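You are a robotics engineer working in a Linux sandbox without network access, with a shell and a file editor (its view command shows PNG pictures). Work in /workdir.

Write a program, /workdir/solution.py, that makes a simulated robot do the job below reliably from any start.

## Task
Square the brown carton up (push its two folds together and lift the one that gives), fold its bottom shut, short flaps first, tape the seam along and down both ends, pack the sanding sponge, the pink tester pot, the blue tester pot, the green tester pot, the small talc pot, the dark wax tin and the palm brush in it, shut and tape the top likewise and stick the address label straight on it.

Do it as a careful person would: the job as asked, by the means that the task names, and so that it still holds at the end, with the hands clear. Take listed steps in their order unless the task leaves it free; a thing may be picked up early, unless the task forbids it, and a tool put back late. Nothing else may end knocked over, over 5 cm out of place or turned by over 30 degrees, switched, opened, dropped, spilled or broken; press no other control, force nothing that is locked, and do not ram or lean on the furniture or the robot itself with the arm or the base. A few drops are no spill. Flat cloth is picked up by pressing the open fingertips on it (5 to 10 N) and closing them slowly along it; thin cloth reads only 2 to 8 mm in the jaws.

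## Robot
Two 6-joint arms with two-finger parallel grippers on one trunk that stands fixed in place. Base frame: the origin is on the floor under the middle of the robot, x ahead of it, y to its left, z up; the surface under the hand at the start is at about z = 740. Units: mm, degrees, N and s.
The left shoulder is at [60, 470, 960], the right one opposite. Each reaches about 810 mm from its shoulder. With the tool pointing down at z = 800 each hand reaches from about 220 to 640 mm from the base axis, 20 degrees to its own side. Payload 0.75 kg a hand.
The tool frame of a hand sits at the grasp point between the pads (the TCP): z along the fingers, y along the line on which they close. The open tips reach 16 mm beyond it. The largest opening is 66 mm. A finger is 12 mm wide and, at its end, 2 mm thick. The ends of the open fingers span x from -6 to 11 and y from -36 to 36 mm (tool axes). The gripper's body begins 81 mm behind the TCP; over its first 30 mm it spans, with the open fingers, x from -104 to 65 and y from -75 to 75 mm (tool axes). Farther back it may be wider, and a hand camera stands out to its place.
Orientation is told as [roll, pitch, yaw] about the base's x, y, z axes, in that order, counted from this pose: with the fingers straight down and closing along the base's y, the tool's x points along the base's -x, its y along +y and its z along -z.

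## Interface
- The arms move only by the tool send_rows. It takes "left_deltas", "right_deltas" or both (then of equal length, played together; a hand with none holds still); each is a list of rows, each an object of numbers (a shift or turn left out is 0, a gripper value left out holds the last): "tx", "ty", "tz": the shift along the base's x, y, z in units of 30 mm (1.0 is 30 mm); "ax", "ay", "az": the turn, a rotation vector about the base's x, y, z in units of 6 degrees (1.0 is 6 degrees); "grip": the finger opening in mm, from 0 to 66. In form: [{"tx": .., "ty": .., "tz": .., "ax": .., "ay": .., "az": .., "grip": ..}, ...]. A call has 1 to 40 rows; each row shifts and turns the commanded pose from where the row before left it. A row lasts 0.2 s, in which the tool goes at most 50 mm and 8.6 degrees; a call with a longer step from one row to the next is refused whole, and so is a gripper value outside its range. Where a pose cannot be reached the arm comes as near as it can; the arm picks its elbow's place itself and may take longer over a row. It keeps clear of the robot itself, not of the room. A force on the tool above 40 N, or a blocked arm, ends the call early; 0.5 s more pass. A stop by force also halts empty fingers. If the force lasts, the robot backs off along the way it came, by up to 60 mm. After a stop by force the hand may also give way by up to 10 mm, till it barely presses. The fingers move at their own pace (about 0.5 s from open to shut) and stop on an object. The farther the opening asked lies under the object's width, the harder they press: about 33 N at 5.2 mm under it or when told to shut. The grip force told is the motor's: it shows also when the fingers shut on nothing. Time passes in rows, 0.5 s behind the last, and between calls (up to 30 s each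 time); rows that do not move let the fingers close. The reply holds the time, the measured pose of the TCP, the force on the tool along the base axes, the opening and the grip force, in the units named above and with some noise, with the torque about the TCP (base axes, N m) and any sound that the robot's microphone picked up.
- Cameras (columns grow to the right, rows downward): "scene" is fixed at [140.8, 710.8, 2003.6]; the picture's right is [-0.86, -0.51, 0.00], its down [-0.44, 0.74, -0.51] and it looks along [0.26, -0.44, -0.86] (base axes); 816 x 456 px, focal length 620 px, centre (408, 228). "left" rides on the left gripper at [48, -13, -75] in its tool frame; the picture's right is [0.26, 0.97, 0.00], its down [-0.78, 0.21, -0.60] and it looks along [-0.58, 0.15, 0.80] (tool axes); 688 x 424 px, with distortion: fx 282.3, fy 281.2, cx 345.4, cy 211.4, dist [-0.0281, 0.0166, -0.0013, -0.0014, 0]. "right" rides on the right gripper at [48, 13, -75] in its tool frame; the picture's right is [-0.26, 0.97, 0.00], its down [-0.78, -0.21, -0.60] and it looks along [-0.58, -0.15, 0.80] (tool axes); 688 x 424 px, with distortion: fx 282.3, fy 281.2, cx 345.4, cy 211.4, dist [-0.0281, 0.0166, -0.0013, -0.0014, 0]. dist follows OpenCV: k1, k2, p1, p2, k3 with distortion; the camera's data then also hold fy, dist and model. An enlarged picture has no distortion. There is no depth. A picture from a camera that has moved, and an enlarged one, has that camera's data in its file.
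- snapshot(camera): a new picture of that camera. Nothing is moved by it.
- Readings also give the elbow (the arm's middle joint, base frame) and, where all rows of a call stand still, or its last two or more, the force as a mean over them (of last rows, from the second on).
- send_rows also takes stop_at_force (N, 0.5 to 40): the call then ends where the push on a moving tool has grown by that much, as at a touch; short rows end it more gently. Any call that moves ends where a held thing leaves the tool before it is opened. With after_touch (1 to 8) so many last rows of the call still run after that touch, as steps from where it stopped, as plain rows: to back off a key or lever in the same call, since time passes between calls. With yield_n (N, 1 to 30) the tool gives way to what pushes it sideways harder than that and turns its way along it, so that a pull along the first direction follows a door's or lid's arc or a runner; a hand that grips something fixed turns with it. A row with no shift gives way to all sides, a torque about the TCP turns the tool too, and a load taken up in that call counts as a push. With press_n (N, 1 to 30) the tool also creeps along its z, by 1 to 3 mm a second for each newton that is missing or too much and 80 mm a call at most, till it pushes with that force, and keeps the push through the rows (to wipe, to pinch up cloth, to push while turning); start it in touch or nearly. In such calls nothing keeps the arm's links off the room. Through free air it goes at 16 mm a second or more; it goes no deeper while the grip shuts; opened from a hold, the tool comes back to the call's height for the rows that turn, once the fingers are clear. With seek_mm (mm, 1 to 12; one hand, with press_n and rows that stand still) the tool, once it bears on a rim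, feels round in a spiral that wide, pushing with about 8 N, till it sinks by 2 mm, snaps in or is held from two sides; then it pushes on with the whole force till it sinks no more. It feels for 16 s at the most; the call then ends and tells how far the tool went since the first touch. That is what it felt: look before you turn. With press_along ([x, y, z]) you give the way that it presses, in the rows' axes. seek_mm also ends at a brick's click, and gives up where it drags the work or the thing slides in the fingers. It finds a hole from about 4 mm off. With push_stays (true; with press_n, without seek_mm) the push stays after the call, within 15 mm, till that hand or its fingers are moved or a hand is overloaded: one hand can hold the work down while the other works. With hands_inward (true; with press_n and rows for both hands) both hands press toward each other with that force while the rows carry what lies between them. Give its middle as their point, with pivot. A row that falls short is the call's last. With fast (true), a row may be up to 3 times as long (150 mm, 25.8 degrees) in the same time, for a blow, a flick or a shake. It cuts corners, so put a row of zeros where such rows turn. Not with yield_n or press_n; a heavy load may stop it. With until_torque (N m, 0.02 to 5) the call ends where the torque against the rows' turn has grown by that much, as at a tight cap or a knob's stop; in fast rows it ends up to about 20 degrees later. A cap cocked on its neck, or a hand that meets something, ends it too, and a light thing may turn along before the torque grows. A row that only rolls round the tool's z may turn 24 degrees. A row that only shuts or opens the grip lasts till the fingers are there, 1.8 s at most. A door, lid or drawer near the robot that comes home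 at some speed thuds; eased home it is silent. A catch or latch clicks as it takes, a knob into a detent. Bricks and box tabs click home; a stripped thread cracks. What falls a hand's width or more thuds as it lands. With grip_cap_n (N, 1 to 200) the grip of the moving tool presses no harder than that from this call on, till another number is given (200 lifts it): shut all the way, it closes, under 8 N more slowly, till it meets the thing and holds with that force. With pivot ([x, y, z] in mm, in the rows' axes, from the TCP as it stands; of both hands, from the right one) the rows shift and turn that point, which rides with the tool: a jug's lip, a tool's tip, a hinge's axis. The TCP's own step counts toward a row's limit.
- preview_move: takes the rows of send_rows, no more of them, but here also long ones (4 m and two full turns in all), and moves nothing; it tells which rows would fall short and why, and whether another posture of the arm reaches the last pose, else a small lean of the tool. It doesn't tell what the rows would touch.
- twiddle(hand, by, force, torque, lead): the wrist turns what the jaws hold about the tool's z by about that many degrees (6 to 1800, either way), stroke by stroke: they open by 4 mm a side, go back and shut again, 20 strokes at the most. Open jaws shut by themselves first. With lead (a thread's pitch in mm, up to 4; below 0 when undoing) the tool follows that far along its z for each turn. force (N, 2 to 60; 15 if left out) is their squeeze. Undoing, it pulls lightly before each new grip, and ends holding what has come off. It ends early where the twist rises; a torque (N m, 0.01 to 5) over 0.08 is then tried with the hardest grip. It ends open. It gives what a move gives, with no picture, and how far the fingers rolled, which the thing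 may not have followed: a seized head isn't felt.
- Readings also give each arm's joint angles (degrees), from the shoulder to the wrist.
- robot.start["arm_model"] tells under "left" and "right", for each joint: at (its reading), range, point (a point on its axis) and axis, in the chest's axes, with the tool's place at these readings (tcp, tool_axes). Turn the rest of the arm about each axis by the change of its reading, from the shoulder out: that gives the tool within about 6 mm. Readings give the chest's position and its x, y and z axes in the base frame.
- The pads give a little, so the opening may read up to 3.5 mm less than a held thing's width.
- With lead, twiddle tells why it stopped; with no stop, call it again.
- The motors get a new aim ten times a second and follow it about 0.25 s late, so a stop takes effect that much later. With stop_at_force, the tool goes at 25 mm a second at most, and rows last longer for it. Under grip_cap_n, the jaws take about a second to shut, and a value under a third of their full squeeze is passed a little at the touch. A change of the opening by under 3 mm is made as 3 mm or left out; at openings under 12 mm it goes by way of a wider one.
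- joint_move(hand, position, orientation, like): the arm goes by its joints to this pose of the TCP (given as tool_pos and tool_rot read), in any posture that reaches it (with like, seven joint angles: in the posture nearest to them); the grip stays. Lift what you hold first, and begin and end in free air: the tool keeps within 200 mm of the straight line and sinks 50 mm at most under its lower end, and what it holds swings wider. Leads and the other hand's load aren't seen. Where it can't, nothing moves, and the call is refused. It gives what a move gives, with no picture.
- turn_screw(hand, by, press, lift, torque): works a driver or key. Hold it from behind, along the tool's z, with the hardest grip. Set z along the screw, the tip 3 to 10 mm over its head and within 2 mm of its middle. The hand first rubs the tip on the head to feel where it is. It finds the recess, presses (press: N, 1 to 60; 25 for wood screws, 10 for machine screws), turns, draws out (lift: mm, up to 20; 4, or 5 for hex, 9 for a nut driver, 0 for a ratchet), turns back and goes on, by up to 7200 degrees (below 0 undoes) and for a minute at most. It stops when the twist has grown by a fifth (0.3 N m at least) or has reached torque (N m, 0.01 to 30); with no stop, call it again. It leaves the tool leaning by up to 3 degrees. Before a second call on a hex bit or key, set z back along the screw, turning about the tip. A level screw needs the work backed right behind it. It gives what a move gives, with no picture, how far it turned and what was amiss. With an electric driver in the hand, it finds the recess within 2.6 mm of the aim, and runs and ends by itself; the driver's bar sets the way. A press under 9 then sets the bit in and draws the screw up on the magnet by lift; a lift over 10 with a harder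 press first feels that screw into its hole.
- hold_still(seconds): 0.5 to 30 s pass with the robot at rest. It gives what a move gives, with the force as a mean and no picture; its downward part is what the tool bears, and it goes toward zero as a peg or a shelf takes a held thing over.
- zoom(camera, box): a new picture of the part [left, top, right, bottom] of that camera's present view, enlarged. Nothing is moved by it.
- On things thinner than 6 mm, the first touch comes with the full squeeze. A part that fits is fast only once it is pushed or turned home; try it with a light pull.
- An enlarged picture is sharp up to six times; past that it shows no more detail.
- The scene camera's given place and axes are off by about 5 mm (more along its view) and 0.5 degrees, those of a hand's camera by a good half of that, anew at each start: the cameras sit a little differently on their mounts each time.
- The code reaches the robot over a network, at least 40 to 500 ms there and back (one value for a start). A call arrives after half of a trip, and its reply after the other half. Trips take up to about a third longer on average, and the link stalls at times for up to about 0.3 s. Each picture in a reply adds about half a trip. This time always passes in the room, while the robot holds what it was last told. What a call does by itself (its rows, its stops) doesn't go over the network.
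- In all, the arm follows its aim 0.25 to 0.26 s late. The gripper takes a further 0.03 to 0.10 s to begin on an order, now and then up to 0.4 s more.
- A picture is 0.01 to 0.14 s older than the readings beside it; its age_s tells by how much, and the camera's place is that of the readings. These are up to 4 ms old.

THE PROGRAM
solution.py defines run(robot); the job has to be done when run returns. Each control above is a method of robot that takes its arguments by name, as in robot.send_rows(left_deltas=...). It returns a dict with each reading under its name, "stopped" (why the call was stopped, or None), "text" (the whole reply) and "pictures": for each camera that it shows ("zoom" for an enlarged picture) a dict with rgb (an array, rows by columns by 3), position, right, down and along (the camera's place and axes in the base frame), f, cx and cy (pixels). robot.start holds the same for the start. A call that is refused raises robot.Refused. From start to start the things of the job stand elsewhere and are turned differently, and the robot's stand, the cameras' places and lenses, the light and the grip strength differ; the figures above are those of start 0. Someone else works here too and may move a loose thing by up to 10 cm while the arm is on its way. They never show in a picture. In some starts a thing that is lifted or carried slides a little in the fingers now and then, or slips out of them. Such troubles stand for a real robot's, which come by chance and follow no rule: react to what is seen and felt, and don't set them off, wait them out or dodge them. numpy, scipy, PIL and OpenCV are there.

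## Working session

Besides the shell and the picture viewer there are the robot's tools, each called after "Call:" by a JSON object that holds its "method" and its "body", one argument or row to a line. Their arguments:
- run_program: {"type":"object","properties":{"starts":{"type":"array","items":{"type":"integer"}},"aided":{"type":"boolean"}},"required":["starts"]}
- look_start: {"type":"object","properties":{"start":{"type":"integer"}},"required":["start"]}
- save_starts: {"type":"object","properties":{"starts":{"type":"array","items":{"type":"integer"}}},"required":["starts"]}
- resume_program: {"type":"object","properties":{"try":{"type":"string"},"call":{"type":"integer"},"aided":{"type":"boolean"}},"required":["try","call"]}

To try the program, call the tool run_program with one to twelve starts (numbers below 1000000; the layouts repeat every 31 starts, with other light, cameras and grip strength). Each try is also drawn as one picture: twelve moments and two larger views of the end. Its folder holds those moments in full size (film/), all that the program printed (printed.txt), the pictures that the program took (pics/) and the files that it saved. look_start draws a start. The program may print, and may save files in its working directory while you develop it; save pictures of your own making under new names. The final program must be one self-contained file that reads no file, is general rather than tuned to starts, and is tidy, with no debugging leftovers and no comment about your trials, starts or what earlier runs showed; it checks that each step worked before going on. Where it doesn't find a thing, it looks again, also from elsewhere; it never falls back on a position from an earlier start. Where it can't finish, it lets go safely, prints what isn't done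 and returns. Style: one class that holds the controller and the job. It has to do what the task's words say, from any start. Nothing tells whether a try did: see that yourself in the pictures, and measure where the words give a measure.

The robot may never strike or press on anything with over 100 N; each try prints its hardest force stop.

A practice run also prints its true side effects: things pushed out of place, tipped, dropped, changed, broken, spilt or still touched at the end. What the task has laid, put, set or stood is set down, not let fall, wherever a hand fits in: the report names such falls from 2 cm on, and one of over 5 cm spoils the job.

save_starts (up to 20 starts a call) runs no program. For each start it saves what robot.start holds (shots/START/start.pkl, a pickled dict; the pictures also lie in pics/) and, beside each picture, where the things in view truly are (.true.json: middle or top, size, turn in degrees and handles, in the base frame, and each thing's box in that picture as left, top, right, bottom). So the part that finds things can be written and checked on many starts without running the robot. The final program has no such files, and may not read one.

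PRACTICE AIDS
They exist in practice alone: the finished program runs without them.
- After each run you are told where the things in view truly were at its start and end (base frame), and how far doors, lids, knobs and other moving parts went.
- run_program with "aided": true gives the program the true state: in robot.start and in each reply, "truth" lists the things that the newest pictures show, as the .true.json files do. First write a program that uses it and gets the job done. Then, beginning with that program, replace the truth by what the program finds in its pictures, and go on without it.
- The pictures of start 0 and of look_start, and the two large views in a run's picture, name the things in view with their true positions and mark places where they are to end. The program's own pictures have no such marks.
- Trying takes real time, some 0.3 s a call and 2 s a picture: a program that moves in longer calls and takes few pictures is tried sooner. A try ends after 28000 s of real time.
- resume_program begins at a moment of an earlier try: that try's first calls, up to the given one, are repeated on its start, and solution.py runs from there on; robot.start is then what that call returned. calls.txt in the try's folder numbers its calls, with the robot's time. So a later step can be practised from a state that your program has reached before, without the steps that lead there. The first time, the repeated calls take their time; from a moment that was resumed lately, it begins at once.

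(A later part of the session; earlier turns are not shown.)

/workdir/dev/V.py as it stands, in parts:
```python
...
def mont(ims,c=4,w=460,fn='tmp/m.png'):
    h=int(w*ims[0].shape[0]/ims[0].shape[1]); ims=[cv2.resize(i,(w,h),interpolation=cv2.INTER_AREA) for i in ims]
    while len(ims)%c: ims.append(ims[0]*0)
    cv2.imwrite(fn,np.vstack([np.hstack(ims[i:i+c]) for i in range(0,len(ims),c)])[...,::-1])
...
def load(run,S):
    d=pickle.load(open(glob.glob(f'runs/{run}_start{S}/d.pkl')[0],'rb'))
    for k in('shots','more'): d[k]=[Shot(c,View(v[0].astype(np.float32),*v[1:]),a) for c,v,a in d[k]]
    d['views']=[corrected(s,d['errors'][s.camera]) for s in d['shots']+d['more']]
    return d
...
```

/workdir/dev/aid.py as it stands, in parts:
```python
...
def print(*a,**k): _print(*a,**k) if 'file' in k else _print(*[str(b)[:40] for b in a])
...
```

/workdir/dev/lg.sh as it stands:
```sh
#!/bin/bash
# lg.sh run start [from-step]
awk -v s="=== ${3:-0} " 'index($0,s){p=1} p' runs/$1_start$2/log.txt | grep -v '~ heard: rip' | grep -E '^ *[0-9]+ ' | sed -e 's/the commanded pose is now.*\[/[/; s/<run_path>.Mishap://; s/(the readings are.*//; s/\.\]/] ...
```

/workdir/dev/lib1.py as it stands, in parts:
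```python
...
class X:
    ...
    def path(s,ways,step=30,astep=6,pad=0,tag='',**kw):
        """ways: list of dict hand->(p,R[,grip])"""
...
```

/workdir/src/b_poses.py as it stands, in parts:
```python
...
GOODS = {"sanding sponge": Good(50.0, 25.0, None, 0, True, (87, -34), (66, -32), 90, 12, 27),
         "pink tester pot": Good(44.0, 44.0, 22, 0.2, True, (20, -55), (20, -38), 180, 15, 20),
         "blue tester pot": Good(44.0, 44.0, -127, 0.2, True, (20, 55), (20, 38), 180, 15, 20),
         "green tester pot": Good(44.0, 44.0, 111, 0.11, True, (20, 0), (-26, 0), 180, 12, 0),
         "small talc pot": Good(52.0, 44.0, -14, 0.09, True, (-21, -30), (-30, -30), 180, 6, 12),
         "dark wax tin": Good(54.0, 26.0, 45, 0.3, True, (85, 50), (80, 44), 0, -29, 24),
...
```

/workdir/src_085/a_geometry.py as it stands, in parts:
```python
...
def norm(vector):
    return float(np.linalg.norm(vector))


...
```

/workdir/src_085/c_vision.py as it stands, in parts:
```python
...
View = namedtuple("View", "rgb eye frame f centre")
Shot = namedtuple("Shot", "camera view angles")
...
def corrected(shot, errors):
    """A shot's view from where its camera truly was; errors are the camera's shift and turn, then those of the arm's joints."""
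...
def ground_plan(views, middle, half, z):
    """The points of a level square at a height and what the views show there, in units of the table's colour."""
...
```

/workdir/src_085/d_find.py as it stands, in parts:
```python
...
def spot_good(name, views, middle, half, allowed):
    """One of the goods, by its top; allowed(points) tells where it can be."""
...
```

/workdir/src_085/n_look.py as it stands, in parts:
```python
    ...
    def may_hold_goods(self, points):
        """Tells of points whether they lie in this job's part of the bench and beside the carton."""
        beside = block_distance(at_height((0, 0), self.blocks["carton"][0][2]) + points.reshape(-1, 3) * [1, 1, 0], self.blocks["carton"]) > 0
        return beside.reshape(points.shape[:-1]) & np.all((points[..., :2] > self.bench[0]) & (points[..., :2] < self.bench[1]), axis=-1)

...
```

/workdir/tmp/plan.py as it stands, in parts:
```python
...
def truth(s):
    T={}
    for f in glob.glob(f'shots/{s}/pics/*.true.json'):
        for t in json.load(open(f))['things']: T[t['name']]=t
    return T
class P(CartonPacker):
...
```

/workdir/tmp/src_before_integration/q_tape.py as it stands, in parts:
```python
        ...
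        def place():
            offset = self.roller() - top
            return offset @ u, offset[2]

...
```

```bash
cd /workdir; for r in 085 084; do echo "## $r"; dev/lg.sh $r 7 4 | grep -v "find v\|approach v" | cut -c1-150 | head -42; done; grep -h -A1 " gauge \[" runs/08[56]_start*/log.txt | grep -v "^--" | paste - - | awk '{print}' | sed -E 's/ +/ /g; s/\] \[0.*gauged.*( g[0-9.]+\/[0-9]+).*/\1/' | awk '{print $(NF-2),$NF}' | sort -k2,2 -t/ -n | tr '\n' ';'
```

```text
## 085
 286 === 4 shut and tape the bottom: call 150 real 348 cpu 19
 327 tucked l [357 137 880] err [-0 -4 2] F [-1 -0 3] gap 40.0 r [369 -36 878] err [-2 6 0] F [-2 -0 2] gap 39.6
 337 taping spot 357 42 -25 3.78
 337 slant 0 28.85
 351 pinched l [447 107 969] err [2 0 0] F [-4 4 -0] gap 2.6 r [287 -15 982] err [0 0 -1] F [6 13 0] gap 2.4
 384 >> shut p66 [358 45 881] yaw -24 V- tilt 0 th 88 fb90 bb90 lb92 rb93
 384 shut l [316 64 940] err [-1 3 1] F [-2 5 22] gap 27.8 r [379 -30 1014] err [-0 -1 -6] F [2 3 -4] gap 0.0
 387 --- gun: call 188
 396 tape gun [547 -229] -5 sc 0.25 err [4 4] 2.0
 405 gun r [378 -177 746] err [3 4 2] F [-3 -3 7] gap 22.0
 415 gauge [-4.6 1.1 3.8 -1.5 -7.8 -0.2] [0.3 0.1 0 ]
 415 gauged roller [164 31 -46] err [0 1 1] g21.8 TRUE 163,-44 lean 9/10 box [-1 -3] p74
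 424 press roller [116 2 -65] err [-4 2 -13] g23.2 TRUE 136,-64 lean 10/4 box [-1 -4] p75
 426 !! limit right [43.2 44.2 17 14.5 79.1 -24.6] ['persist', 'seal', 'tape', 'move']
 430 !! limit right [45.1 41.4 17 13.1 81.4 -22.2] ['persist', 'persist', 'seal', 'tape']
 430 !! short right row 1 (row 1: the arm is stretched; short by 5.0 mm and 0.0 degrees) ['persist', 'persist', 'seal', 'tape']
 431 above roller [66 -3 14] err [0 0 0] g21.8 TRUE 66,19 lean 1/2 box [-1 -4] p76
 431 !! limit right [47 42.1 17 13.5 81.6 -20.1] ['persist', 'seal', 'tape', 'move']
 434 landed roller [106 2 11] err [9 4 1] g21.8 TRUE 102,12 lean 3/4 box [-1 -4] p77
 434 !! limit right [46 42.5 17 12.4 80 -22 ] ['persist', 'seal', 'tape', 'move']
 438 50 roller [55 23 29] err [5 18 17] g21.8 TRUE 54,29 lean 10/11 box [-1 -4] p78
 448 ~ heard: snap
 455 -95 roller [-107 22 55] err [-12 18 31] g21.8 TRUE -110,54 lean 46/47 box [-0 -5] p79
 455 !! limit right [97.7 50.3 19.5 -56.1 83.8 0.8] ['persist', 'seal', 'tape', 'move']
 458 -115 roller [-121 16 40] err [-6 13 16] g21.8 TRUE -125,39 lean 50/51 box [-0 -5] p80
 458 !! limit right [98.1 51.7 17 -56.3 84.7 -0.1] ['persist', 'seal', 'tape', 'move']
 460 -130 roller [-124 5 29] err [2 6 8] g21.8 TRUE -130,27 lean 52/53 box [-0 -5] p81
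 460 !! limit right [99.7 52.5 17 -57.7 85.6 0.8] ['persist', 'seal', 'tape', 'move']
 462 past roller [-134 -1 26] err [4 7 7] g21.8 TRUE -139,23 lean 53/55 box [-0 -5] p82
 462 !! limit right [101.3 53.6 17 -59.5 86.4 1.6] ['persist', 'seal', 'tape', 'move']
 465 !! limit right [103.3 58.4 17 -65.1 86.2 2.8] ['persist', 'persist', 'seal', 'tape']
 466 ready roller [-137 -3 -0] err [3 1 1] g21.8 TRUE -141,-2 lean 60/62 box [-0 -5] p83
 466 !! limit right [103.2 58.4 17 -65.1 86.1 2.8] ['persist', 'seal', 'tape', 'move']
 466 !! short right row 3 (row 3: the arm is stretched; short by 10.0 mm and 1.0 degrees) ['persist', 'seal', 'tape', 'move']
 467 push roller [-131 -1 -10] err [0 0 0] g21.8 TRUE -138,-14 lean 60/62 box [-0 -5] p84
 467 eturn super().persist(step)
 467 END real 600.63
## 084
 247 === 4 shut and tape the bottom: call 125 real 376 cpu 14
 288 tucked l [354 134 880] err [-2 -5 2] F [-1 0 1] gap 40.0 r [366 -38 879] err [-3 5 1] F [-2 -1 2] gap 39.6
 309 pinched l [444 103 968] err [2 2 -1] F [-9 7 -0] gap 2.6 r [282 -19 981] err [-1 0 -3] F [-0 -1 6] gap 2.4
 309 taping spot 420 20 -30 -13.77
 316 !! limit right [41.4 50.4 17 21.4 117.5 80.6] ['seal', 'shut_long_flaps', 'take_long_flaps', 'move']
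 323 !! stopped stopped in row 19 (right hand): the force on the tool passed its limit at 40 N 
 328 !! stopped stopped in row 9 (right hand): the held thing left the tool; the commanded pose is now the measured one
 350 >> shut p56 [402 -30 881] yaw -22 V- tilt 0 th 88 fb53 bb12 lb92 rb92
 350 shut l [390 55 942] err [9 12 3] F [0 5 16] gap 29.4 r [438 -53 1028] err [2 -1 8] F [2 2 -4] gap 0.0
 353 >> trouble p59 [402 -30 881] yaw -22 V- tilt 0 th 88 fb53 bb12 lb92 rb92
 353 !! LET GO the long flaps are not down ['seal', 'shut_long_flaps']
 370 pinched l [389 62 968] err [2 0 -1] F [-2 2 5] gap 3.0 r [425 -286 1074] err [1 1 14] F [9 -1 -1] gap 65.8
 394 >> shut p65 [400 -33 881] yaw -19 V- tilt 0 th 88 fb90 bb90 lb96 rb92
 394 shut l [364 -5 941] err [5 7 1] F [-6 12 26] gap 29.0 r [426 -99 1016] err [-2 -1 -4] F [2 2 -5] gap 0.0
 397 --- gun: call 195
 406 tape gun [563 -196] 14 sc 0.06 err [7 -11] 2.0
 417 tape gun [556 -228] 12 sc 0.66 err [0 -38] 2.0
 437 gun r [381 -231 748] err [5 2 4] F [-4 -4 8] gap 21.8
 437 !! stopped stopped in row 10 (right hand): the held thing left the tool; the commanded pose is now the measured one
 452 gauge [0 0 0 0 0 0] [0 0 0]
 452 gauged roller [161 -0 -41] err [-3 -0 -1] F [4 5 -3]
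 458 press roller [79 15 -58] err [-41 15 -6] F [10 15 3]
 465 above roller [101 -0 28] err [0 -0 1] F [4 3 -4]
 467 landed roller [95 0 2] err [-3 -2 -11] F [6 6 4]
 470 50 roller [43 -4 -21] err [-7 -9 -34] F [7 12 2]
 488 -95 roller [-109 -5 -15] err [-14 -8 -27] F [4 -9 -1]
 493 past roller [-139 -1 10] err [0 -1 -3] F [-0 0 3]
 502 below roller [-89 -3 -7] err [23 -3 3] F [-5 10 -1]
 508 down roller [-73 -5 -54] err [28 -5 3] F [-5 10 -3]
 518 off roller [-170 -2 45] err [1 -2 -0] F [-1 3 -4]
 528 !! limit right [57.5 18.8 17.6 4 93.1 -16 ] ['seal', 'return_gun', 'shift', 'move']
 530 taped False []
 536 tape seen [-0 0 nan]
 536 >> trouble p79 [403 -43 881] yaw -18 V- tilt 0 th 88 fb53 bb54 lb92 rb92
 536 !! LET GO the tape has not taken ['seal']
 556 >> shut p85 [402 -46 881] yaw -18 V- tilt 0 th 88 fb90 bb90 lb92 rb92
 556 shut l [362 -24 941] err [-2 3 1] F [2 -8 26] gap 28.4 r [370 -291 1055] err [-3 0 -5] F [5 -1 -2] gap 66.0
 562 --- gun: call 284
 571 tape gun [560 -227] 14 sc 0.01 err [34 21] 32.0
 583 tape gun [531 -196] 33 sc 0.70 err [8 2] 32.0
 594 !! limit right [34.6 8.5 149.2 -176.7 17.9 -2 ] ['take_gun', 'take_gun', 'grasp_gun', 'move']
 595 !! limit right [34.6 8.5 149.2 -176.7 17.9 -2 ] ['seal', 'take_gun', 'take_gun', 'grasp_gun']
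0. p76;1. p60;1. p66;1. p66;1. p98;2. p66;[-0. p65;[-1. p105;[-1. p60;[-1. p67;[-1. p72;[-1. p74;[-2. p69;-3. g22.0/24;-3.4 g22.0/24;-3.8 g22.0/24;-6.5 g22.0/24;-8.1 g21.8/24;-8.3 g21.8/24;-19.9 g21.8/25;-8.6 g22.0/25;-8.7 g22.0/25;-9.2 g22.0/25;-10.4 g21.9/27;-13.1 g21.9/27;-6.1 g21.9/27;-9.3 g21.9/27;-2.1 g21.7/30;-3.4 g21.7/30;-3.9 g21.7/30;-5. g21.7/30;-2.6 g21.8/31;-7.4 g21.8/31;-7.8 g21.8/31;-8.2 g21.8/31;-1.3 g21.8/33;-1.7 g21.8/33;-1.8 g21.8/33;-1.9 g21.8/33;-2.2 g21.8/33;-4.2 g21.8/33;-8.4 g21.8/33;-9.3 g21.8/33;
```

```bash
cd /workdir; ls runs/086_start50 runs/086_start2 | head -70; ls runs/086_start2/film; cat dev/at.py; cat dev/V.py | head -40
```

```text
runs/086_start2:
cal.pkl
calls.txt
film
film.png
log.txt
pics
printed.txt
solution.py
state_1.pkl
state_1p.pkl
state_2.pkl
state_3.pkl
trace.txt
v001_approach.pkl
v002_find.pkl
v003_approach.pkl
v004_find.pkl
v005_approach.pkl
v006_find.pkl
v007_approach.pkl
v008_find.pkl
v009_find.pkl
v010_find.pkl
v011_find.pkl
v012_find.pkl
v013_find.pkl
v014_find.pkl
v015_find.pkl
v016_find.pkl
v017_find.pkl
v018_find.pkl
v019_find.pkl
v020_find.pkl
v021_find.pkl
v022_find.pkl
v023_find.pkl

runs/086_start50:
cal.pkl
calls.txt
film
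film.png
log.txt
pics
printed.txt
solution.py
state_1.pkl
trace.txt
v001_find.pkl
v002_find.pkl
v003_find.pkl
v004_find.pkl
00_0s.png
01_35s.png
02_56s.png
03_91s.png
04_119s.png
05_148s.png
06_181s.png
07_231s.png
08_275s.png
09_344s.png
10_406s.png
11_493s.png
"""at.py [-c n] [-w px] run_start:p[,p..] ... : montage of the pictures with these log numbers"""
import sys,os,glob; sys.path.insert(0,'dev'); from mont import mont
a=sys.argv[1:]; c=3; w=600
while a[0][0]=='-':
    if a[0]=='-c': c=int(a[1])
    else: w=int(a[1])
    a=a[2:]
F=[]
for k in a:
    r,ts=k.split(':'); L=[f for f in sorted(glob.glob('runs/'+r.replace('_','_start')+'/pics/*.png')) if '/000_' not in f]
    F+=[L[int(t)-1] for t in ts.split(',')]
mont(F,'tmp/m.png',c,w)
import glob,pickle,sys,json,time
exec(''.join(open(f).read() for f in sorted(glob.glob('src/[a-l]_*.py'))))
np.set_printoptions(precision=2,suppress=True,linewidth=200)
def draw(s,reach=3,scale=1):
    im=s.view.rgb.clip(0,255).astype(np.uint8).copy(); p=outline(s.view,s.solids)
    if len(p):
        for q in outline_pixels(s,p): cv2.circle(im,tuple(int(round(a)) for a in q),1,(255,0,0),-1)
        p,seen=find_edges(s,reach)
        if len(p):
            q=outline_pixels(s,p); q=q+p[:,3:]*(seen-(q*p[:,3:]).sum(1))[:,None]
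            for a in q: cv2.circle(im,tuple(int(round(b)) for b in a),1,(0,255,0),-1)
    return im
def mont(ims,c=4,w=460,fn='tmp/m.png'):
    h=int(w*ims[0].shape[0]/ims[0].shape[1]); ims=[cv2.resize(i,(w,h),interpolation=cv2.INTER_AREA) for i in ims]
    while len(ims)%c: ims.append(ims[0]*0)
    cv2.imwrite(fn,np.vstack([np.hstack(ims[i:i+c]) for i in range(0,len(ims),c)])[...,::-1])
def truth(s):
    T={}
    for f in glob.glob(f'shots/{s}/pics/*.true.json'):
        for t in json.load(open(f))['things']: T[t['name']]=t
    return T
def flat_truth(T):
    i=T['brown carton inside']; u,v=level_axes(i['yaw']); c=np.array(i['top'])+49.5*v+85*u; return np.array([c[0],c[1],i['yaw']])
import os; os.path.exists('tmp/m.png') and os.remove('tmp/m.png')
def load(run,S):
    d=pickle.load(open(glob.glob(f'runs/{run}_start{S}/d.pkl')[0],'rb'))
    for k in('shots','more'): d[k]=[Shot(c,View(v[0].astype(np.float32),*v[1:]),a) for c,v,a in d[k]]
    d['views']=[corrected(s,d['errors'][s.camera]) for s in d['shots']+d['more']]
    return d
def blotted(d):
    return [v if s.camera=='scene' else corrected(s._replace(view=blot_fingers(s.view,*forward(s.camera,s.angles),66)),d['errors'][s.camera]) for s,v in zip(d['shots']+d['more'],d['views'])]
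exec(open('dev/aid.py').read().split('import base64')[0].split('np.set_print')[0]+'cs=cos_sin\n'+'def truebox'+open('dev/aid.py').read().split('def truebox')[1].split('import base64')[0])
def loadv(f):
    d=pickle.load(open(f,'rb')); d['views']=[View(cv2.imdecode(np.frombuffer(v[0],np.uint8),1)[...,::-1].astype(np.float32),*v[1:]) for v in d['views']]
    if 'got' in d: d['got']=Carton(*d['got']); d['guesses']=[Carton(*g) for g in d['guesses']]
    return d
```

```bash
cd /workdir; python3 - <<'E'
import sys; sys.path.insert(0,'dev'); from mont import mont
import glob
F=sorted(glob.glob('runs/086_start50/pics/*.png')); print(len(F),[f.split('/')[-1] for f in F[:32]])
mont([F[i] for i in (1,3,4,15,26,27)]+['runs/086_start2/film/08_275s.png','runs/086_start2/film/09_344s.png','runs/086_start50/film/00_0s.png'],'tmp/m.png',3,600)
E
sed -n 1,200p dev/aid.py | cut -c1-260
```

```text
72 ['000_left.png', '000_right.png', '000_scene.png', '003_zoom.png', '005_left.png', '006_right.png', '009_left.png', '010_right.png', '012_left.png', '013_right.png', '016_left.png', '017_right.png', '020_left.png', '022_left.png', '025_zoom.png', '027_left.png', '028_right.png', '031_left.png', '032_right.png', '034_left.png', '035_right.png', '038_left.png', '039_right.png', '041_right.png', '044_right.png', '047_zoom.png', '050_left.png', '052_left.png', '055_left.png', '056_zoom.png', '060_left.png', '081_left.png']

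import pickle,time
np.set_printoptions(precision=1,suppress=True,linewidth=200)
cs=cos_sin
def watchdog(sec=900):
    import threading,os,sys
    def die(): print('WATCHDOG'); sys.stdout.flush(); os._exit(3)
    t=threading.Timer(sec,die); t.daemon=True; t.start()
def truebox(T):
    """box frame from truth parts: centre, R=[U,V(top),N], theta, flap angles"""
    th=90.
    for k,g in (('left',0),('right',0),('back',1)):
        t=T.get(f'brown carton {k} wall')
        if t: th=180-t['now'] if g else t['now']
    c,s=cs(th); e=np.array([c,0,s]); V=EY; m=e*85
    W={'front':(np.zeros(3),EZ),'back':(e*170,-EZ),'left':(-120*EX+m,np.array([s,0,-c])),'right':(120*EX+m,-np.array([s,0,-c]))}
    A=[];B=[];fl={}
    for k,(p,n) in W.items():
        t=T.get('brown carton' if k=='front' else f'brown carton {k} wall')
        if t: A.append(p-n*1.8-m); B.append(t['centre'])
        for e2,sg in (('bottom',-1),('top',1)):
            t=T.get(f'brown carton {k} {e2} flap')
            if t:
                h=p+V*sg*(55.5 if k in('front','back') else 52); a,b=cs(t['now']); d=V*sg*a+n*b; o=V*sg*b-n*a
                A+=[h+d*42.5+o*1.8-m,h-m]; B+=[t['centre'],t['pivot']]; fl[k[0]+e2[0]]=t['now']
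    if len(A)<3: return None
    A=np.array(A);B=np.array(B,float)
    R=Rotation.align_vectors(B-B.mean(0),A-A.mean(0))[0].as_matrix(); p=B.mean(0)-R@A.mean(0)
    return p,R,th,fl,np.abs(A@R.T+p-B).max()

import base64,io,traceback
LOG=open('log.txt','w'); TRACE=open('trace.txt','w'); _print=print
def print(*a,**k): _print(*a,**k) if 'file' in k else _print(*[str(b)[:40] for b in a])
def pack_view(v): return (cv2.imencode('.jpg',v.rgb.clip(0,255).astype(np.uint8)[...,::-1],[1,93,cv2.IMWRITE_JPEG_SAMPLING_FACTOR,cv2.IMWRITE_JPEG_SAMPLING_FACTOR_444])[1].tobytes(),*v[1:])
class Dev(CartonPacker):
    SEE=True; CAP=1e9; fails=0; FIRST=0; LAST=99; BASE=0
    def __init__(s,robot,sec=3000,states=None):
        watchdog(sec); s.truth={}; s.fresh={}; s.note(robot.start); s.calls=0; s.t0=time.time(); s.nv=0; s.off=np.zeros(3); s.npic=0
        def wrapped(k,f):
            def g(**a):
                s.calls+=1; r=f(**a)
                if k in('snapshot','zoom'): s.note(r); s.npic+=1
                for l in r.get('text','').split('\n'):
                    if l.startswith('heard'): s.dev_log('  ~',l)
                if k=='send_rows': s.trace(r,a)
                for kk in r:
                    if 'out of reach' in kk: s.dev_log('  !! short',kk[:5],r[kk][:120],[f.name for f in traceback.extract_stack()[-7:-3]])
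                if r.get('stopped') and 'stop_at_force' not in a: s.dev_log('  !! stopped',r['stopped'][:150])
                return r
            return g
        for k in('snapshot','zoom','send_rows','hold_still','joint_move'): setattr(robot,k,wrapped(k,getattr(robot,k)))
        if states:
            st=min(pickle.loads(base64.b64decode(states)),key=lambda st:abs(st['T']-robot.start['time_s']))
            s.__dict__.update(st); s.robot=robot; s.t0=time.time(); s.npic=0
            s.overview=Shot('scene',View(np.zeros((456,816,3),np.float32),*st['overview']),None)
            s.carton=Carton(*s.carton); s.gun,s.label,s.leaflet,s.gun_home=(Found(*k) for k in (s.gun,s.label,s.leaflet,s.gun_home)); s.goods={k:Found(*v) for k,v in s.goods.items()}
        else: super().__init__(robot); s.number=0
    def dev_mark(s,tag):
        if s.bench is None: return
        st={k:v for k,v in s.__dict__.items() if k not in('robot','fresh')}; st['set_down']=None
        st.update(overview=tuple(s.overview.view[1:]),reading={k:v for k,v in s.reading.items() if k not in('pictures','truth')},T=s.reading['time_s'],
                  carton=tuple(s.carton),gun=tuple(s.gun),gun_home=tuple(s.gun_home),label=tuple(s.label),leaflet=tuple(s.leaflet),goods={k:tuple(v) for k,v in s.goods.items()})
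        pickle.dump(st,open(f'state_{tag}.pkl','wb'))
    def dev_skip(s,number,what):
        if number<s.FIRST or number>s.LAST: return True
        s.number=number; s.dev_log(f'=== {number} {what}: call {s.calls} real {time.time()-s.t0:.0f} cpu {time.process_time():.0f}'); s.dev_mark(number); return False
    def push_folds(s): s.dev_log('--- push: call',s.calls); s.dev_mark(f'{s.number}p'); super().push_folds()
    def persist(s,step):
        if s.reading['time_s']>s.CAP: return False
        return super().persist(step)
    def take_gun(s): s.dev_log('--- gun: call',s.calls); s.dev_mark(f'{s.number}g'); super().take_gun()
    def let_go(s): s.dev_log('!! LET GO',traceback.format_exc().strip().split('\n')[-1][:150],[f.name for f in traceback.extract_tb(__import__('sys').exc_info()[2])][1:]); super().let_go(); s.fails+=1; assert s.fails<s.MAXFAIL,'too many troubles'
    def dev_log(s,*a): print('%4.0f'%s.reading['time_s'],*[round(k,2) if isinstance(k,float) else k for k in a],file=LOG,flush=True)
    def note(s,r): s.fresh={t['name']:t for t in r.get('truth',[])}; s.truth.update(s.fresh); s.recent=(getattr(s,'recent',[])+[s.fresh])[-3:]
    def trace(s,r,a):
        who=[f for f in traceback.extract_stack()[:-2] if f.name not in('send','follow','move','glide','persist','work','run','shift')][-2:]
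        t=f"{s.calls} {r['time_s']:.0f} "+'/'.join(f.name[:14] for f in who)+f":{who[-1].lineno} n{len(a.get('left_deltas') or a.get('right_deltas'))}"
        for h in HANDS:
            if h+'_deltas' in a:
                q=s.read_angles(h,r)+s.errors[h][6:]; p=forward(h,q)[0]
                t+=f" | {h[0]} {p.round()} e{(p-s.planned(h)[0]).round()} F{np.round(r[h+'_contact_force'])} g{r[h+'_finger_gap']:.0f}"
        print(t.replace('.','').replace('  ',' ').replace('[ ','['),r['stopped'][:60] if r['stopped'] else '',file=TRACE,flush=True)
    def dev_label(s,views,f):
        s.dev_log(' label seen',((f.place-s.carton.rim)@about_z(s.carton.yaw)).round(),f.yaw-s.carton.yaw,f.score)
        s.keep('label',views,got=tuple(s.carton),guesses=[]); t=s.truth.get('address label'); c=truebox(s.truth)
        if t and c: s.dev_log(' label on top',((t['centre']-c[0])@c[1]).round(),'yaw',wrap(t['yaw']-bearing(c[1][:,0]),90),'tilt',t.get('tilt'))
    def rows_for(s,steps,*rest):
        for h in steps[0]:
            m=min(steps,key=lambda e:margin(e[h][0]))[h][0]
            if margin(m)<0: s.dev_log('  !! limit',h,m,[f.name for f in traceback.extract_stack()[-6:-2]])
        return super().rows_for(steps,*rest)
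    def dev_route(s,room,route,start,wanted):
        if room<-8:
            worst=min(((d-w,n) for a,b in zip([start]+route,route) for share in np.linspace(.1,1,10) for (n,d),w in zip(s.clearances({h:a[h]+(b[h]-a[h])*share for h in a}).items(),wanted)))
            s.dev_log('  !! route',*worst,list(start),[f.name for f in traceback.extract_stack()[-5:-2]])
    def boxtext(s,T):
        b=truebox(T)
        if b is None: return 'no box'
        p,R,th,fl,e=b; k=np.argmax(np.abs(R[2]))
        return f"{(p+s.off).round()} yaw {bearing(R[:,0]):.0f} {'UVN'[k]}{'+-'[int(R[2,k]<0)]} tilt {np.degrees(np.arccos(min(1,abs(R[2,k])))):.0f} th {th:.0f} "+' '.join(f'{k}{v:.0f}' for k,v in fl.items() if abs(v)>2.5)
    def dev_see(s,tag,P=None,half=260):
        if not (s.SEE==1 or s.SEE and (s.number>=max(s.SEE,16) or tag in('trouble','shut'))): return
        s.shoot('scene',s.carton.rim if P is None and s.carton else np.array([400,0,800.]) if P is None else P,half); s.dev_log(f' >> {tag} p{s.npic}',s.boxtext(s.fresh))
    def keep(s,tag,views,**more):
        s.nv+=1; pickle.dump(dict(views=[pack_view(v) for v in views],truth={k:v for r in s.recent for k,v in r.items()},off=s.off,**more),open(f'v{s.nv:03d}_{tag}.pkl','wb'))
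    def dev_carton(s,tag,views,guesses,c,share):
        s.keep(tag,views,guesses=[tuple(g) for g in guesses],got=tuple(c)); T={k:v for r in s.recent for k,v in r.items()}
        s.dev_log(f' {tag} v{s.nv} {c.rim[:2].round()} {c.yaw:.0f} sk {c.skew:.0f}',c.folds.round() if c.rim[2]>741 else '',f'sh {share:.2f} |',s.boxtext(T))
    def dev_calibration(s,shots,values,shares):
        b=truebox(s.truth); pickle.dump([(k.camera,pack_view(k.view),k.angles) for k in shots],open('cal.pkl','wb'))
        if b: s.off=at_height(values[:3]-b[0],0)
        s.dev_log('cal',values[:3],'off',s.off[:2],'L',values[15:21],'R',values[27:],''.join(str(min(9,int(k*10))) for k in shares))
    def dev_found(s,what,f):
        t=s.truth.get({'tape gun':'red tape gun','label':'address label'}.get(what,what)); p=f.place+(about_z(f.yaw)@[-141,50,0] if what=='tape gun' else 0)
        s.dev_log(f' {what} {f.place[:2].round()} {f.yaw:.0f} sc {f.score:.2f}',*(['err',(p-t['centre']-s.off)[:2].round(),t['yaw'] if what not in GOODS or 'spon' in what else ''] if t else []))
    def dev_rep(s,tag,*hs):
        s.dev_log(' .',tag,*[f"{h[0]} {s.pose(h)[0].round()} err {(s.pose(h)[0]-s.planned(h)[0]).round()} F {np.round(s.reading[h+'_contact_force'])} gap {s.gap(h)}" for h in hs or HANDS])
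    def dev_gauge(s,views,values,shares): s.keep('gauge',views,pose=s.pose('right')); s.dev_log(' gauge',values,shares)
    def dev_gun(s,tag):
        top=s.carton.rim+3.5*EZ; B=about_z(s.carton.yaw); tip,R=s.pose('right'); G=R@s.gun_hold[1].T; P=tip+R@s.lever['right']; tp,Rp=s.planned('right'); Pp=tp+Rp@s.lever['right']; t={}; more=[]
        if s.SEE in(1,4) or s.SEE==15==s.number: s.shoot('scene',top,230); t=s.fresh.get('red tape gun',{})
        if t and t.get('handles'):
            b=truebox(s.fresh); c0=at_height(b[0],top[2]) if b else top-s.off
            z=lambda p:complex(*((np.array(p)-c0)@B)[[0,2]]); C,H=z(t['centre']),z(t['handles'][0]); d=(H-C)/abs(H-C); e=complex(-89.4,-18)/abs(complex(-89.4,-18)); r=C+d/e*complex(141,-50)
            lean=np.degrees(np.angle(-d/e))-90; more=[f'TRUE {r.real:.0f},{r.imag:.0f} lean {lean:.0f}/{np.degrees(np.arctan2((G[:,0]@B)[0],-G[2,0])):.0f} yt {wrap(t["yaw"]-(bearing(b[1][:,0]) if b else s.carton.yaw),180):.0f},{t["tilt"]-90} box {((c0+s.off-to
        s.dev_log(f' {tag} roller',((P-top)@B).round(),'err',((P-Pp)@B).round(),f'g{s.gap("right"):.1f}/{s.reading["right_gripper_force"]:.0f}',*more)
    def dev_contents(s):
        if not (s.SEE==1 or s.SEE and s.number==14): return
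        s.shoot('scene',s.carton.rim,200); u,v=level_axes(s.carton.yaw); c=s.carton.rim-s.off
        s.dev_log(f'  in p{s.npic}:',*[f"{k.split()[0]}({(t['centre']-c)@u:.0f},{(t['centre']-c)@v:.0f},{t['centre'][2]:.0f} t{t['tilt']}"+(f" y{t['yaw']}" if 'sponge' in k else '')+')' for k,t in s.truth.items() if k in GOODS and k not in s.goods])
```

View /workdir/tmp/m.png

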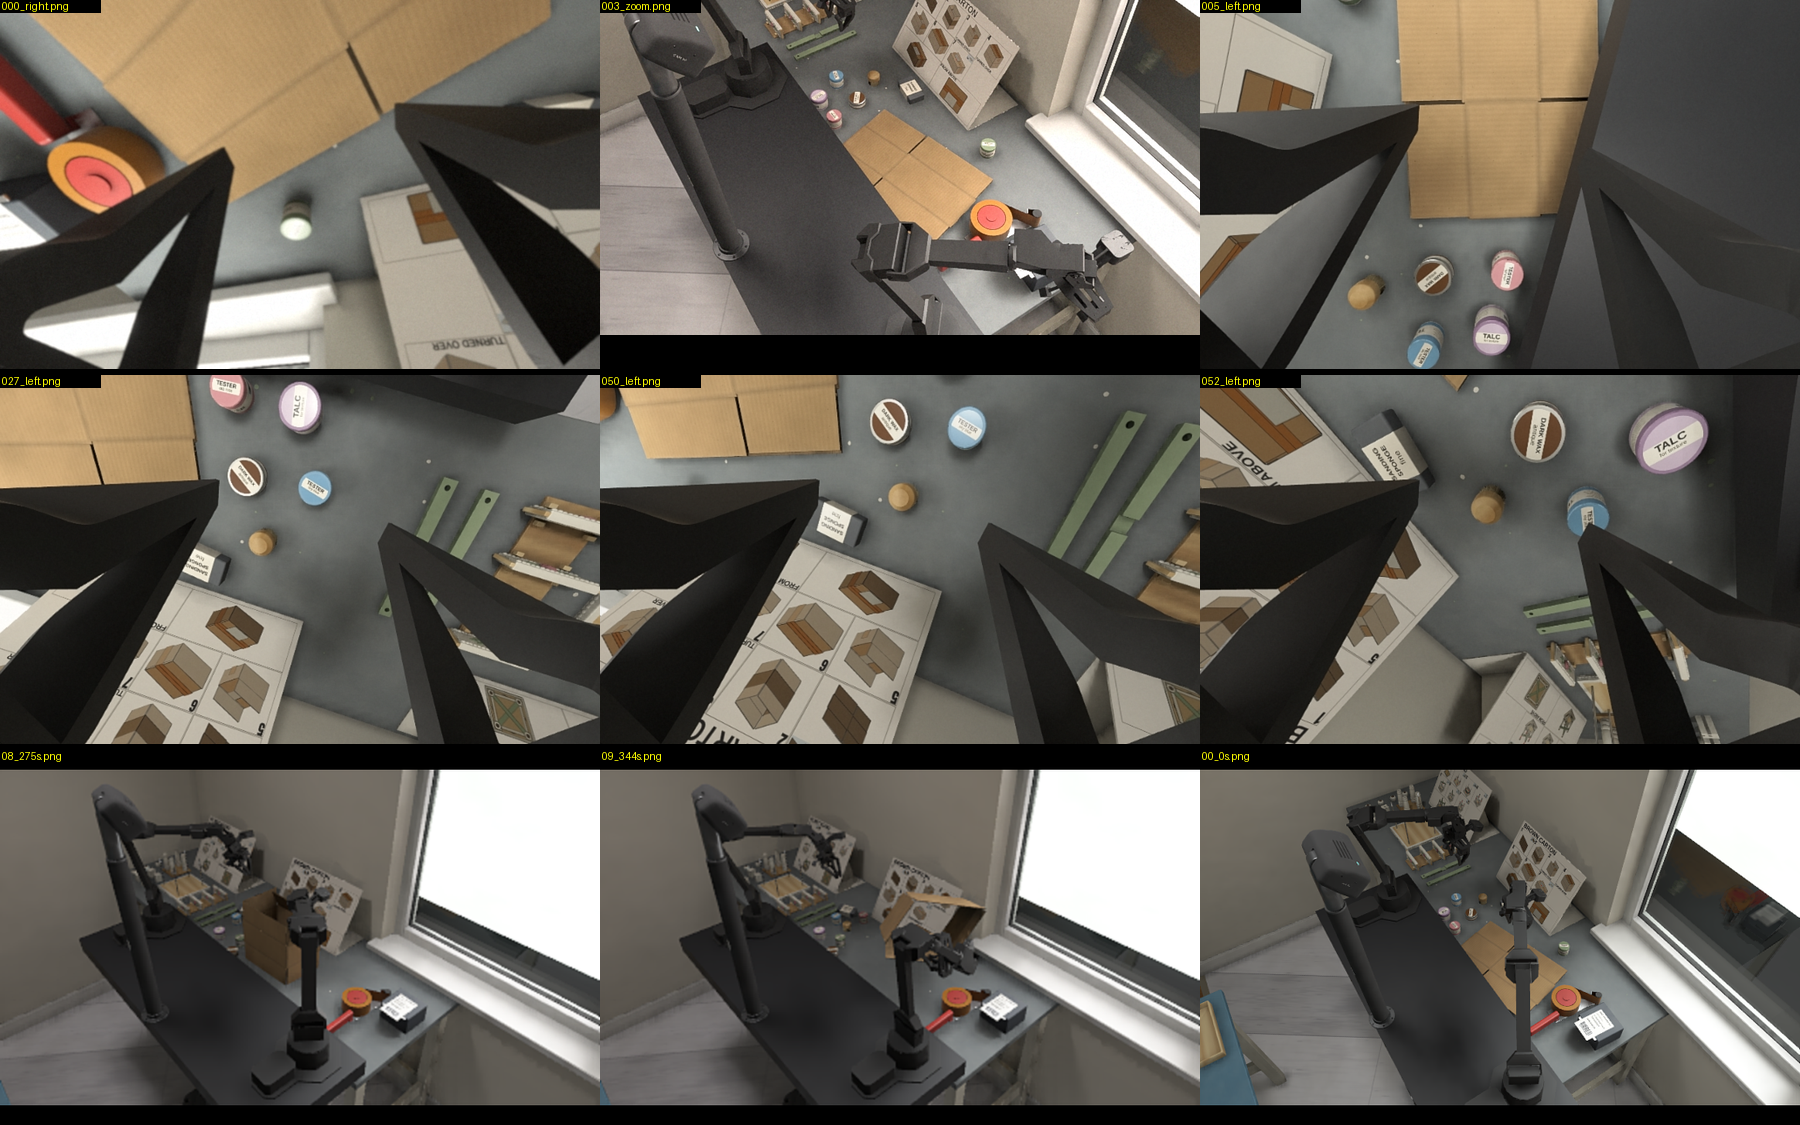

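```bash
cd /workdir; grep -h "green" runs/08[23]_start19/log.txt | cut -c1-140; sed -n '/^def ground_plan/,/^def /p' src/c_vision.py; cat > tmp/g.py <<'E'
exec(open('dev/V.py').read())
st=pickle.load(open('runs/086_start50/state_1.pkl','rb'))
shots=[Shot(c,View(cv2.imdecode(np.frombuffer(v[0],np.uint8),1)[...,::-1].astype(np.float32),*v[1:]),a) for c,v,a in pickle.load(open('runs/086_start50/cal.pkl','rb'))]
views=[corrected(s,st['errors'][s.camera]) for s in shots]
print(st['bench'],st['blocks']['carton'])
pts,plan=ground_plan(views,np.mean(st['bench'],axis=0),380,784.)
for mid in ((538,-65),(202,-179)):
    print(spot_good('green tester pot',views,np.array(mid),50,lambda p:np.ones(p.shape[:2])))
cv2.imwrite('tmp/m.png',cv2.resize((plan[::-1,::-1,::-1]*100).clip(0,255).astype(np.uint8),None,fx=2,fy=2))
E
python3 tmp/g.py
```

```text
  88  green tester pot [536. -61.] 0 sc 0.41 err [-5.  0.] 
 104  green tester pot [536. -61.] 0 sc 0.42 err [-5.  0.] 
 140  green tester pot [528. -47.] 0 sc 0.34 err [-13.  14.] 
 151  . green tester pot l [536. -56. 864.] err [ -2.   2. -11.] F [ 1. -1. -7.] gap 41.0
 151 relocate green tester pot [538.5 -58.  784. ] [463. 300. 784.] 33.28
  88  green tester pot [536. -61.] 0 sc 0.39 err [-5.  0.] 
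 104  green tester pot [536. -61.] 0 sc 0.46 err [-5.  0.] 
 140  green tester pot [534. -51.] 0 sc 0.31 err [-7. 10.] 
 150  . green tester pot l [539. -56. 863.] err [ -1.   1. -12.] F [ 1. -2. -6.] gap 41.0
 150 relocate green tester pot [539.9 -57.5 784. ] [319.  527.5 784. ] 32.74
 891 === 10 pack the green tester pot: call 403 real 1160 cpu 23
 899  green tester pot [317. 536.] 0 sc 0.85 err [-5.  3.] 
 908  . green tester pot l [316. 534. 876.] err [-1. -2.  1.] F [-0. -0. -6.] gap 41.3
 931   in p119: sanding(87,-39,760 t0 y175.0) pink(15,-60,765 t0) blue(18,62,767 t6) green(20,-0,767 t6)
 993   in p124: sanding(87,-39,760 t0 y175.0) pink(16,-60,765 t0) blue(18,62,767 t6) green(23,1,767 t6) small(-20,-26,768 t6)
1030   in p128: sanding(89,-37,760 t0 y180.0) pink(14,-58,765 t0) blue(20,63,767 t6) green(18,7,767 t5) small(-21,-24,768 t6) dark(82,54,760
1098   in p136: sanding(88,-37,760 t0 y180.0) pink(17,-62,765 t0) blue(17,61,767 t6) green(16,5,767 t5) small(-24,-35,768 t6) dark(79,53,760
1113   in p139: sanding(89,-37,760 t0 y180.0) pink(18,-63,765 t0) blue(17,61,767 t6) green(19,14,767 t6) small(-11,-24,767 t5) dark(79,54,76
def ground_plan(views, middle, half, z):
    """The points of a level square at a height and what the views show there, in units of the table's colour."""
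    grid = np.arange(-half, half + 1, PLAN_STEP)
    points = at_height(middle, z) + grid[:, None, None] * EX + grid[:, None] * EY
    layers = [np.full(points.shape, np.nan)]
    for view in views:
        layer = sample(view.rgb, project(view, points))
        seen = cv2.erode((layer.sum(axis=-1) > 30).astype(np.uint8), np.ones((3, 3), np.uint8)) > 0
        grey = layer[seen & (np.abs(brownness(layer)) < 0.08)]
        if len(grey) > 1000:
            layers.append(np.where(seen[..., None], layer / np.median(grey, axis=0), np.nan))
    layers = np.sort(layers, axis=0)
    count = np.isfinite(layers).sum(axis=0, keepdims=True)
    middles = [np.take_along_axis(layers, np.maximum(k, 0), axis=0)[0] for k in ((count - 1) // 2, count // 2)]
    return points, np.nan_to_num((middles[0] + middles[1]) / 2, nan=1.0).astype(np.float32)
[[ 144.99 -212.42]
 [ 567.99  557.58]] (array([297.43,   0.13, 747.47]), array([[ 0.28,  0.96,  0.  ],
       [-0.96,  0.28,  0.  ],
       [ 0.  ,  0.  ,  1.  ]]), array([205.07, 140.5 ,   6.57]))
Found(place=array([536., -65., 784.]), yaw=0.0, score=0.787632167339325)
Found(place=array([ 252., -193.,  784.]), yaw=0.0, score=0.0010061132562668232)
```

View /workdir/tmp/m.png

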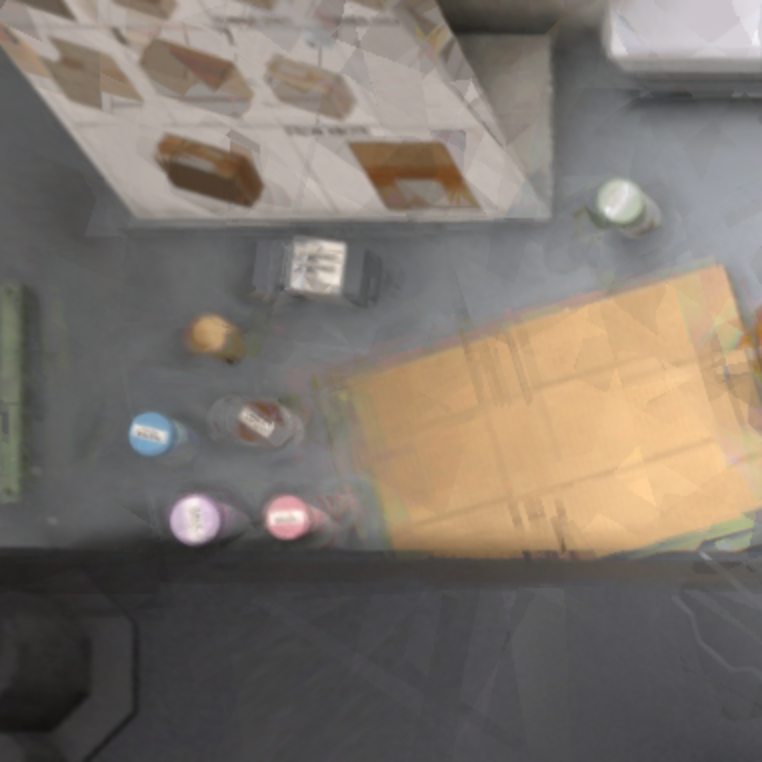

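```bash
cd /workdir; cat > tmp/g.py <<'E'
exec(open('tmp/plan.py').read().split("if __name__")[0])
import pickle,os
def ev(d):
    st=pickle.load(open(d+'/state_1.pkl','rb')); S=int(d.split('start')[1])%31; T=truth(S)
    shots=[Shot(c,View(cv2.imdecode(np.frombuffer(v[0],np.uint8),1)[...,::-1].astype(np.float32),*v[1:]),a) for c,v,a in pickle.load(open(d+'/cal.pkl','rb'))]
    views=[corrected(s,st['errors'][s.camera]) for s in shots]
    p=P(S); p.bench=st['bench']; p.blocks=st['blocks']; out=[]
    mids=[np.array([x,y]) for x in np.linspace(p.bench[0,0]+110,p.bench[1,0]-110,2) for y in np.linspace(p.bench[0,1]+110,p.bench[1,1]-110,4)]
    t=time.time()
    for k in GOODS:
        if k not in T: continue
        c=(np.array(T[k]['centre'])+st['off'])[:2]
        w=spot_good(k,views,np.mean(p.bench,axis=0),380,p.may_hold_goods)
        tl=[spot_good(k,views,m,160,lambda q:p.may_hold_goods(q)&(np.abs(q[...,:2]-m).max(axis=-1)<125)) for m in mids]
        good=max([f.score for f in tl if norm(f.place[:2]-c)<20],default=0); bad=max([f.score for f in tl if norm(f.place[:2]-c)>40],default=0)
        out.append(f"{k[:3]} {w.score*100:.0f}{'!' if norm(w.place[:2]-c)>20 else ''}/{good*100:.0f}/{bad*100:.0f}")
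    return d[5:]+' '+' '.join(out)+f' {time.time()-t:.0f}s'
from multiprocessing import Pool
D=[d for d in sorted(glob.glob('runs/086_*'))+['runs/083_start19','runs/082_start19','runs/085_start18','runs/085_start1','runs/085_start8','runs/085_start16'] if os.path.exists(d+'/state_1.pkl')]
with Pool(2) as P_: print('\n'.join(P_.map(ev,D)))
E
time python3 tmp/g.py; nproc
```

```text
086_start10 san 116/106/59 pin 57/59/8 blu 76/81/0 gre 66/65/2 sma 84/83/0 dar 69/69/26 pal 77/79/54 9s
086_start12 san 104/107/60 pin 62/60/3 blu 65/72/0 gre 64/65/25 sma 68/68/0 dar 80/79/25 pal 68/67/53 9s
086_start15 san 107/105/63 pin 63/70/14 blu 71/74/0 gre 67/66/7 sma 65/77/0 dar 78/79/26 pal 59/0/52 8s
086_start17 san 106/103/60 pin 60/58/9 blu 79/78/0 gre 67/60/33 sma 70/68/0 dar 76/75/31 pal 78/78/53 9s
086_start2 san 101/101/65 pin 54/56/8 blu 62/65/0 gre 68/80/35 sma 61/53/8 dar 65/58/27 pal 61/59/55 8s
086_start31 san 113/109/52 pin 64/70/5 blu 77/82/0 gre 74/79/12 sma 66/66/0 dar 81/82/24 pal 84/76/53 8s
086_start34 san 113/108/54 pin 68/70/5 blu 80/75/0 gre 65/76/4 sma 63/69/0 dar 88/90/29 pal 69/71/52 9s
086_start35 san 111/108/65 pin 62/57/20 blu 79/78/0 gre 84/86/25 sma 78/80/0 dar 81/82/30 pal 75/67/55 9s
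086_start40 san 104/104/43 pin 75/74/12 blu 70/79/2 gre 74/83/2 sma 73/71/1 dar 88/89/25 pal 64/61/52 9s
086_start44 san 111/115/53 pin 66/64/29 blu 77/80/1 gre 72/71/3 sma 77/73/0 dar 78/81/31 pal 64/64/47 9s
086_start50 san 99/100/63 pin 63/63/4 blu 75/73/0 gre 35!/77/45 sma 65/68/0 dar 80/81/31 pal 68/67/46 9s
086_start7 san 108/110/60 pin 66/67/13 blu 63/65/0 gre 75/68/17 sma 61/60/1 dar 70/76/29 pal 73/70/51 9s
083_start19 san 97/101/71 pin 59/61/12 blu 84/86/0 gre 45/64/35 sma 69/70/0 dar 77/81/29 pal 87/76/50 8s
082_start19 san 97/103/71 pin 59/61/11 blu 85/83/0 gre 44/67/29 sma 68/70/0 dar 78/81/29 pal 88/74/50 8s
085_start18 san 101/105/29 blu 66/71/0 gre 64/78/5 sma 68/83/0 dar 75/73/15 pal 76/87/51 7s
085_start1 san 112/108/43 pin 75/70/15 blu 77/76/0 gre 70/75/7 sma 77/79/1 dar 79/80/23 pal 77/77/53 9s
085_start8 san 110/111/70 pin 60/57/9 blu 68/70/0 gre 74/72/31 sma 74/75/0 dar 76/78/24 pal 64/64/54 9s
085_start16 san 106/112/52 pin 71/79/3 blu 72/78/0 gre 76/73/2 sma 82/83/0 dar 76/75/26 pal 58/68/55 8s
2
real	1m18.907s
user	2m26.311s
sys	0m6.946s
```

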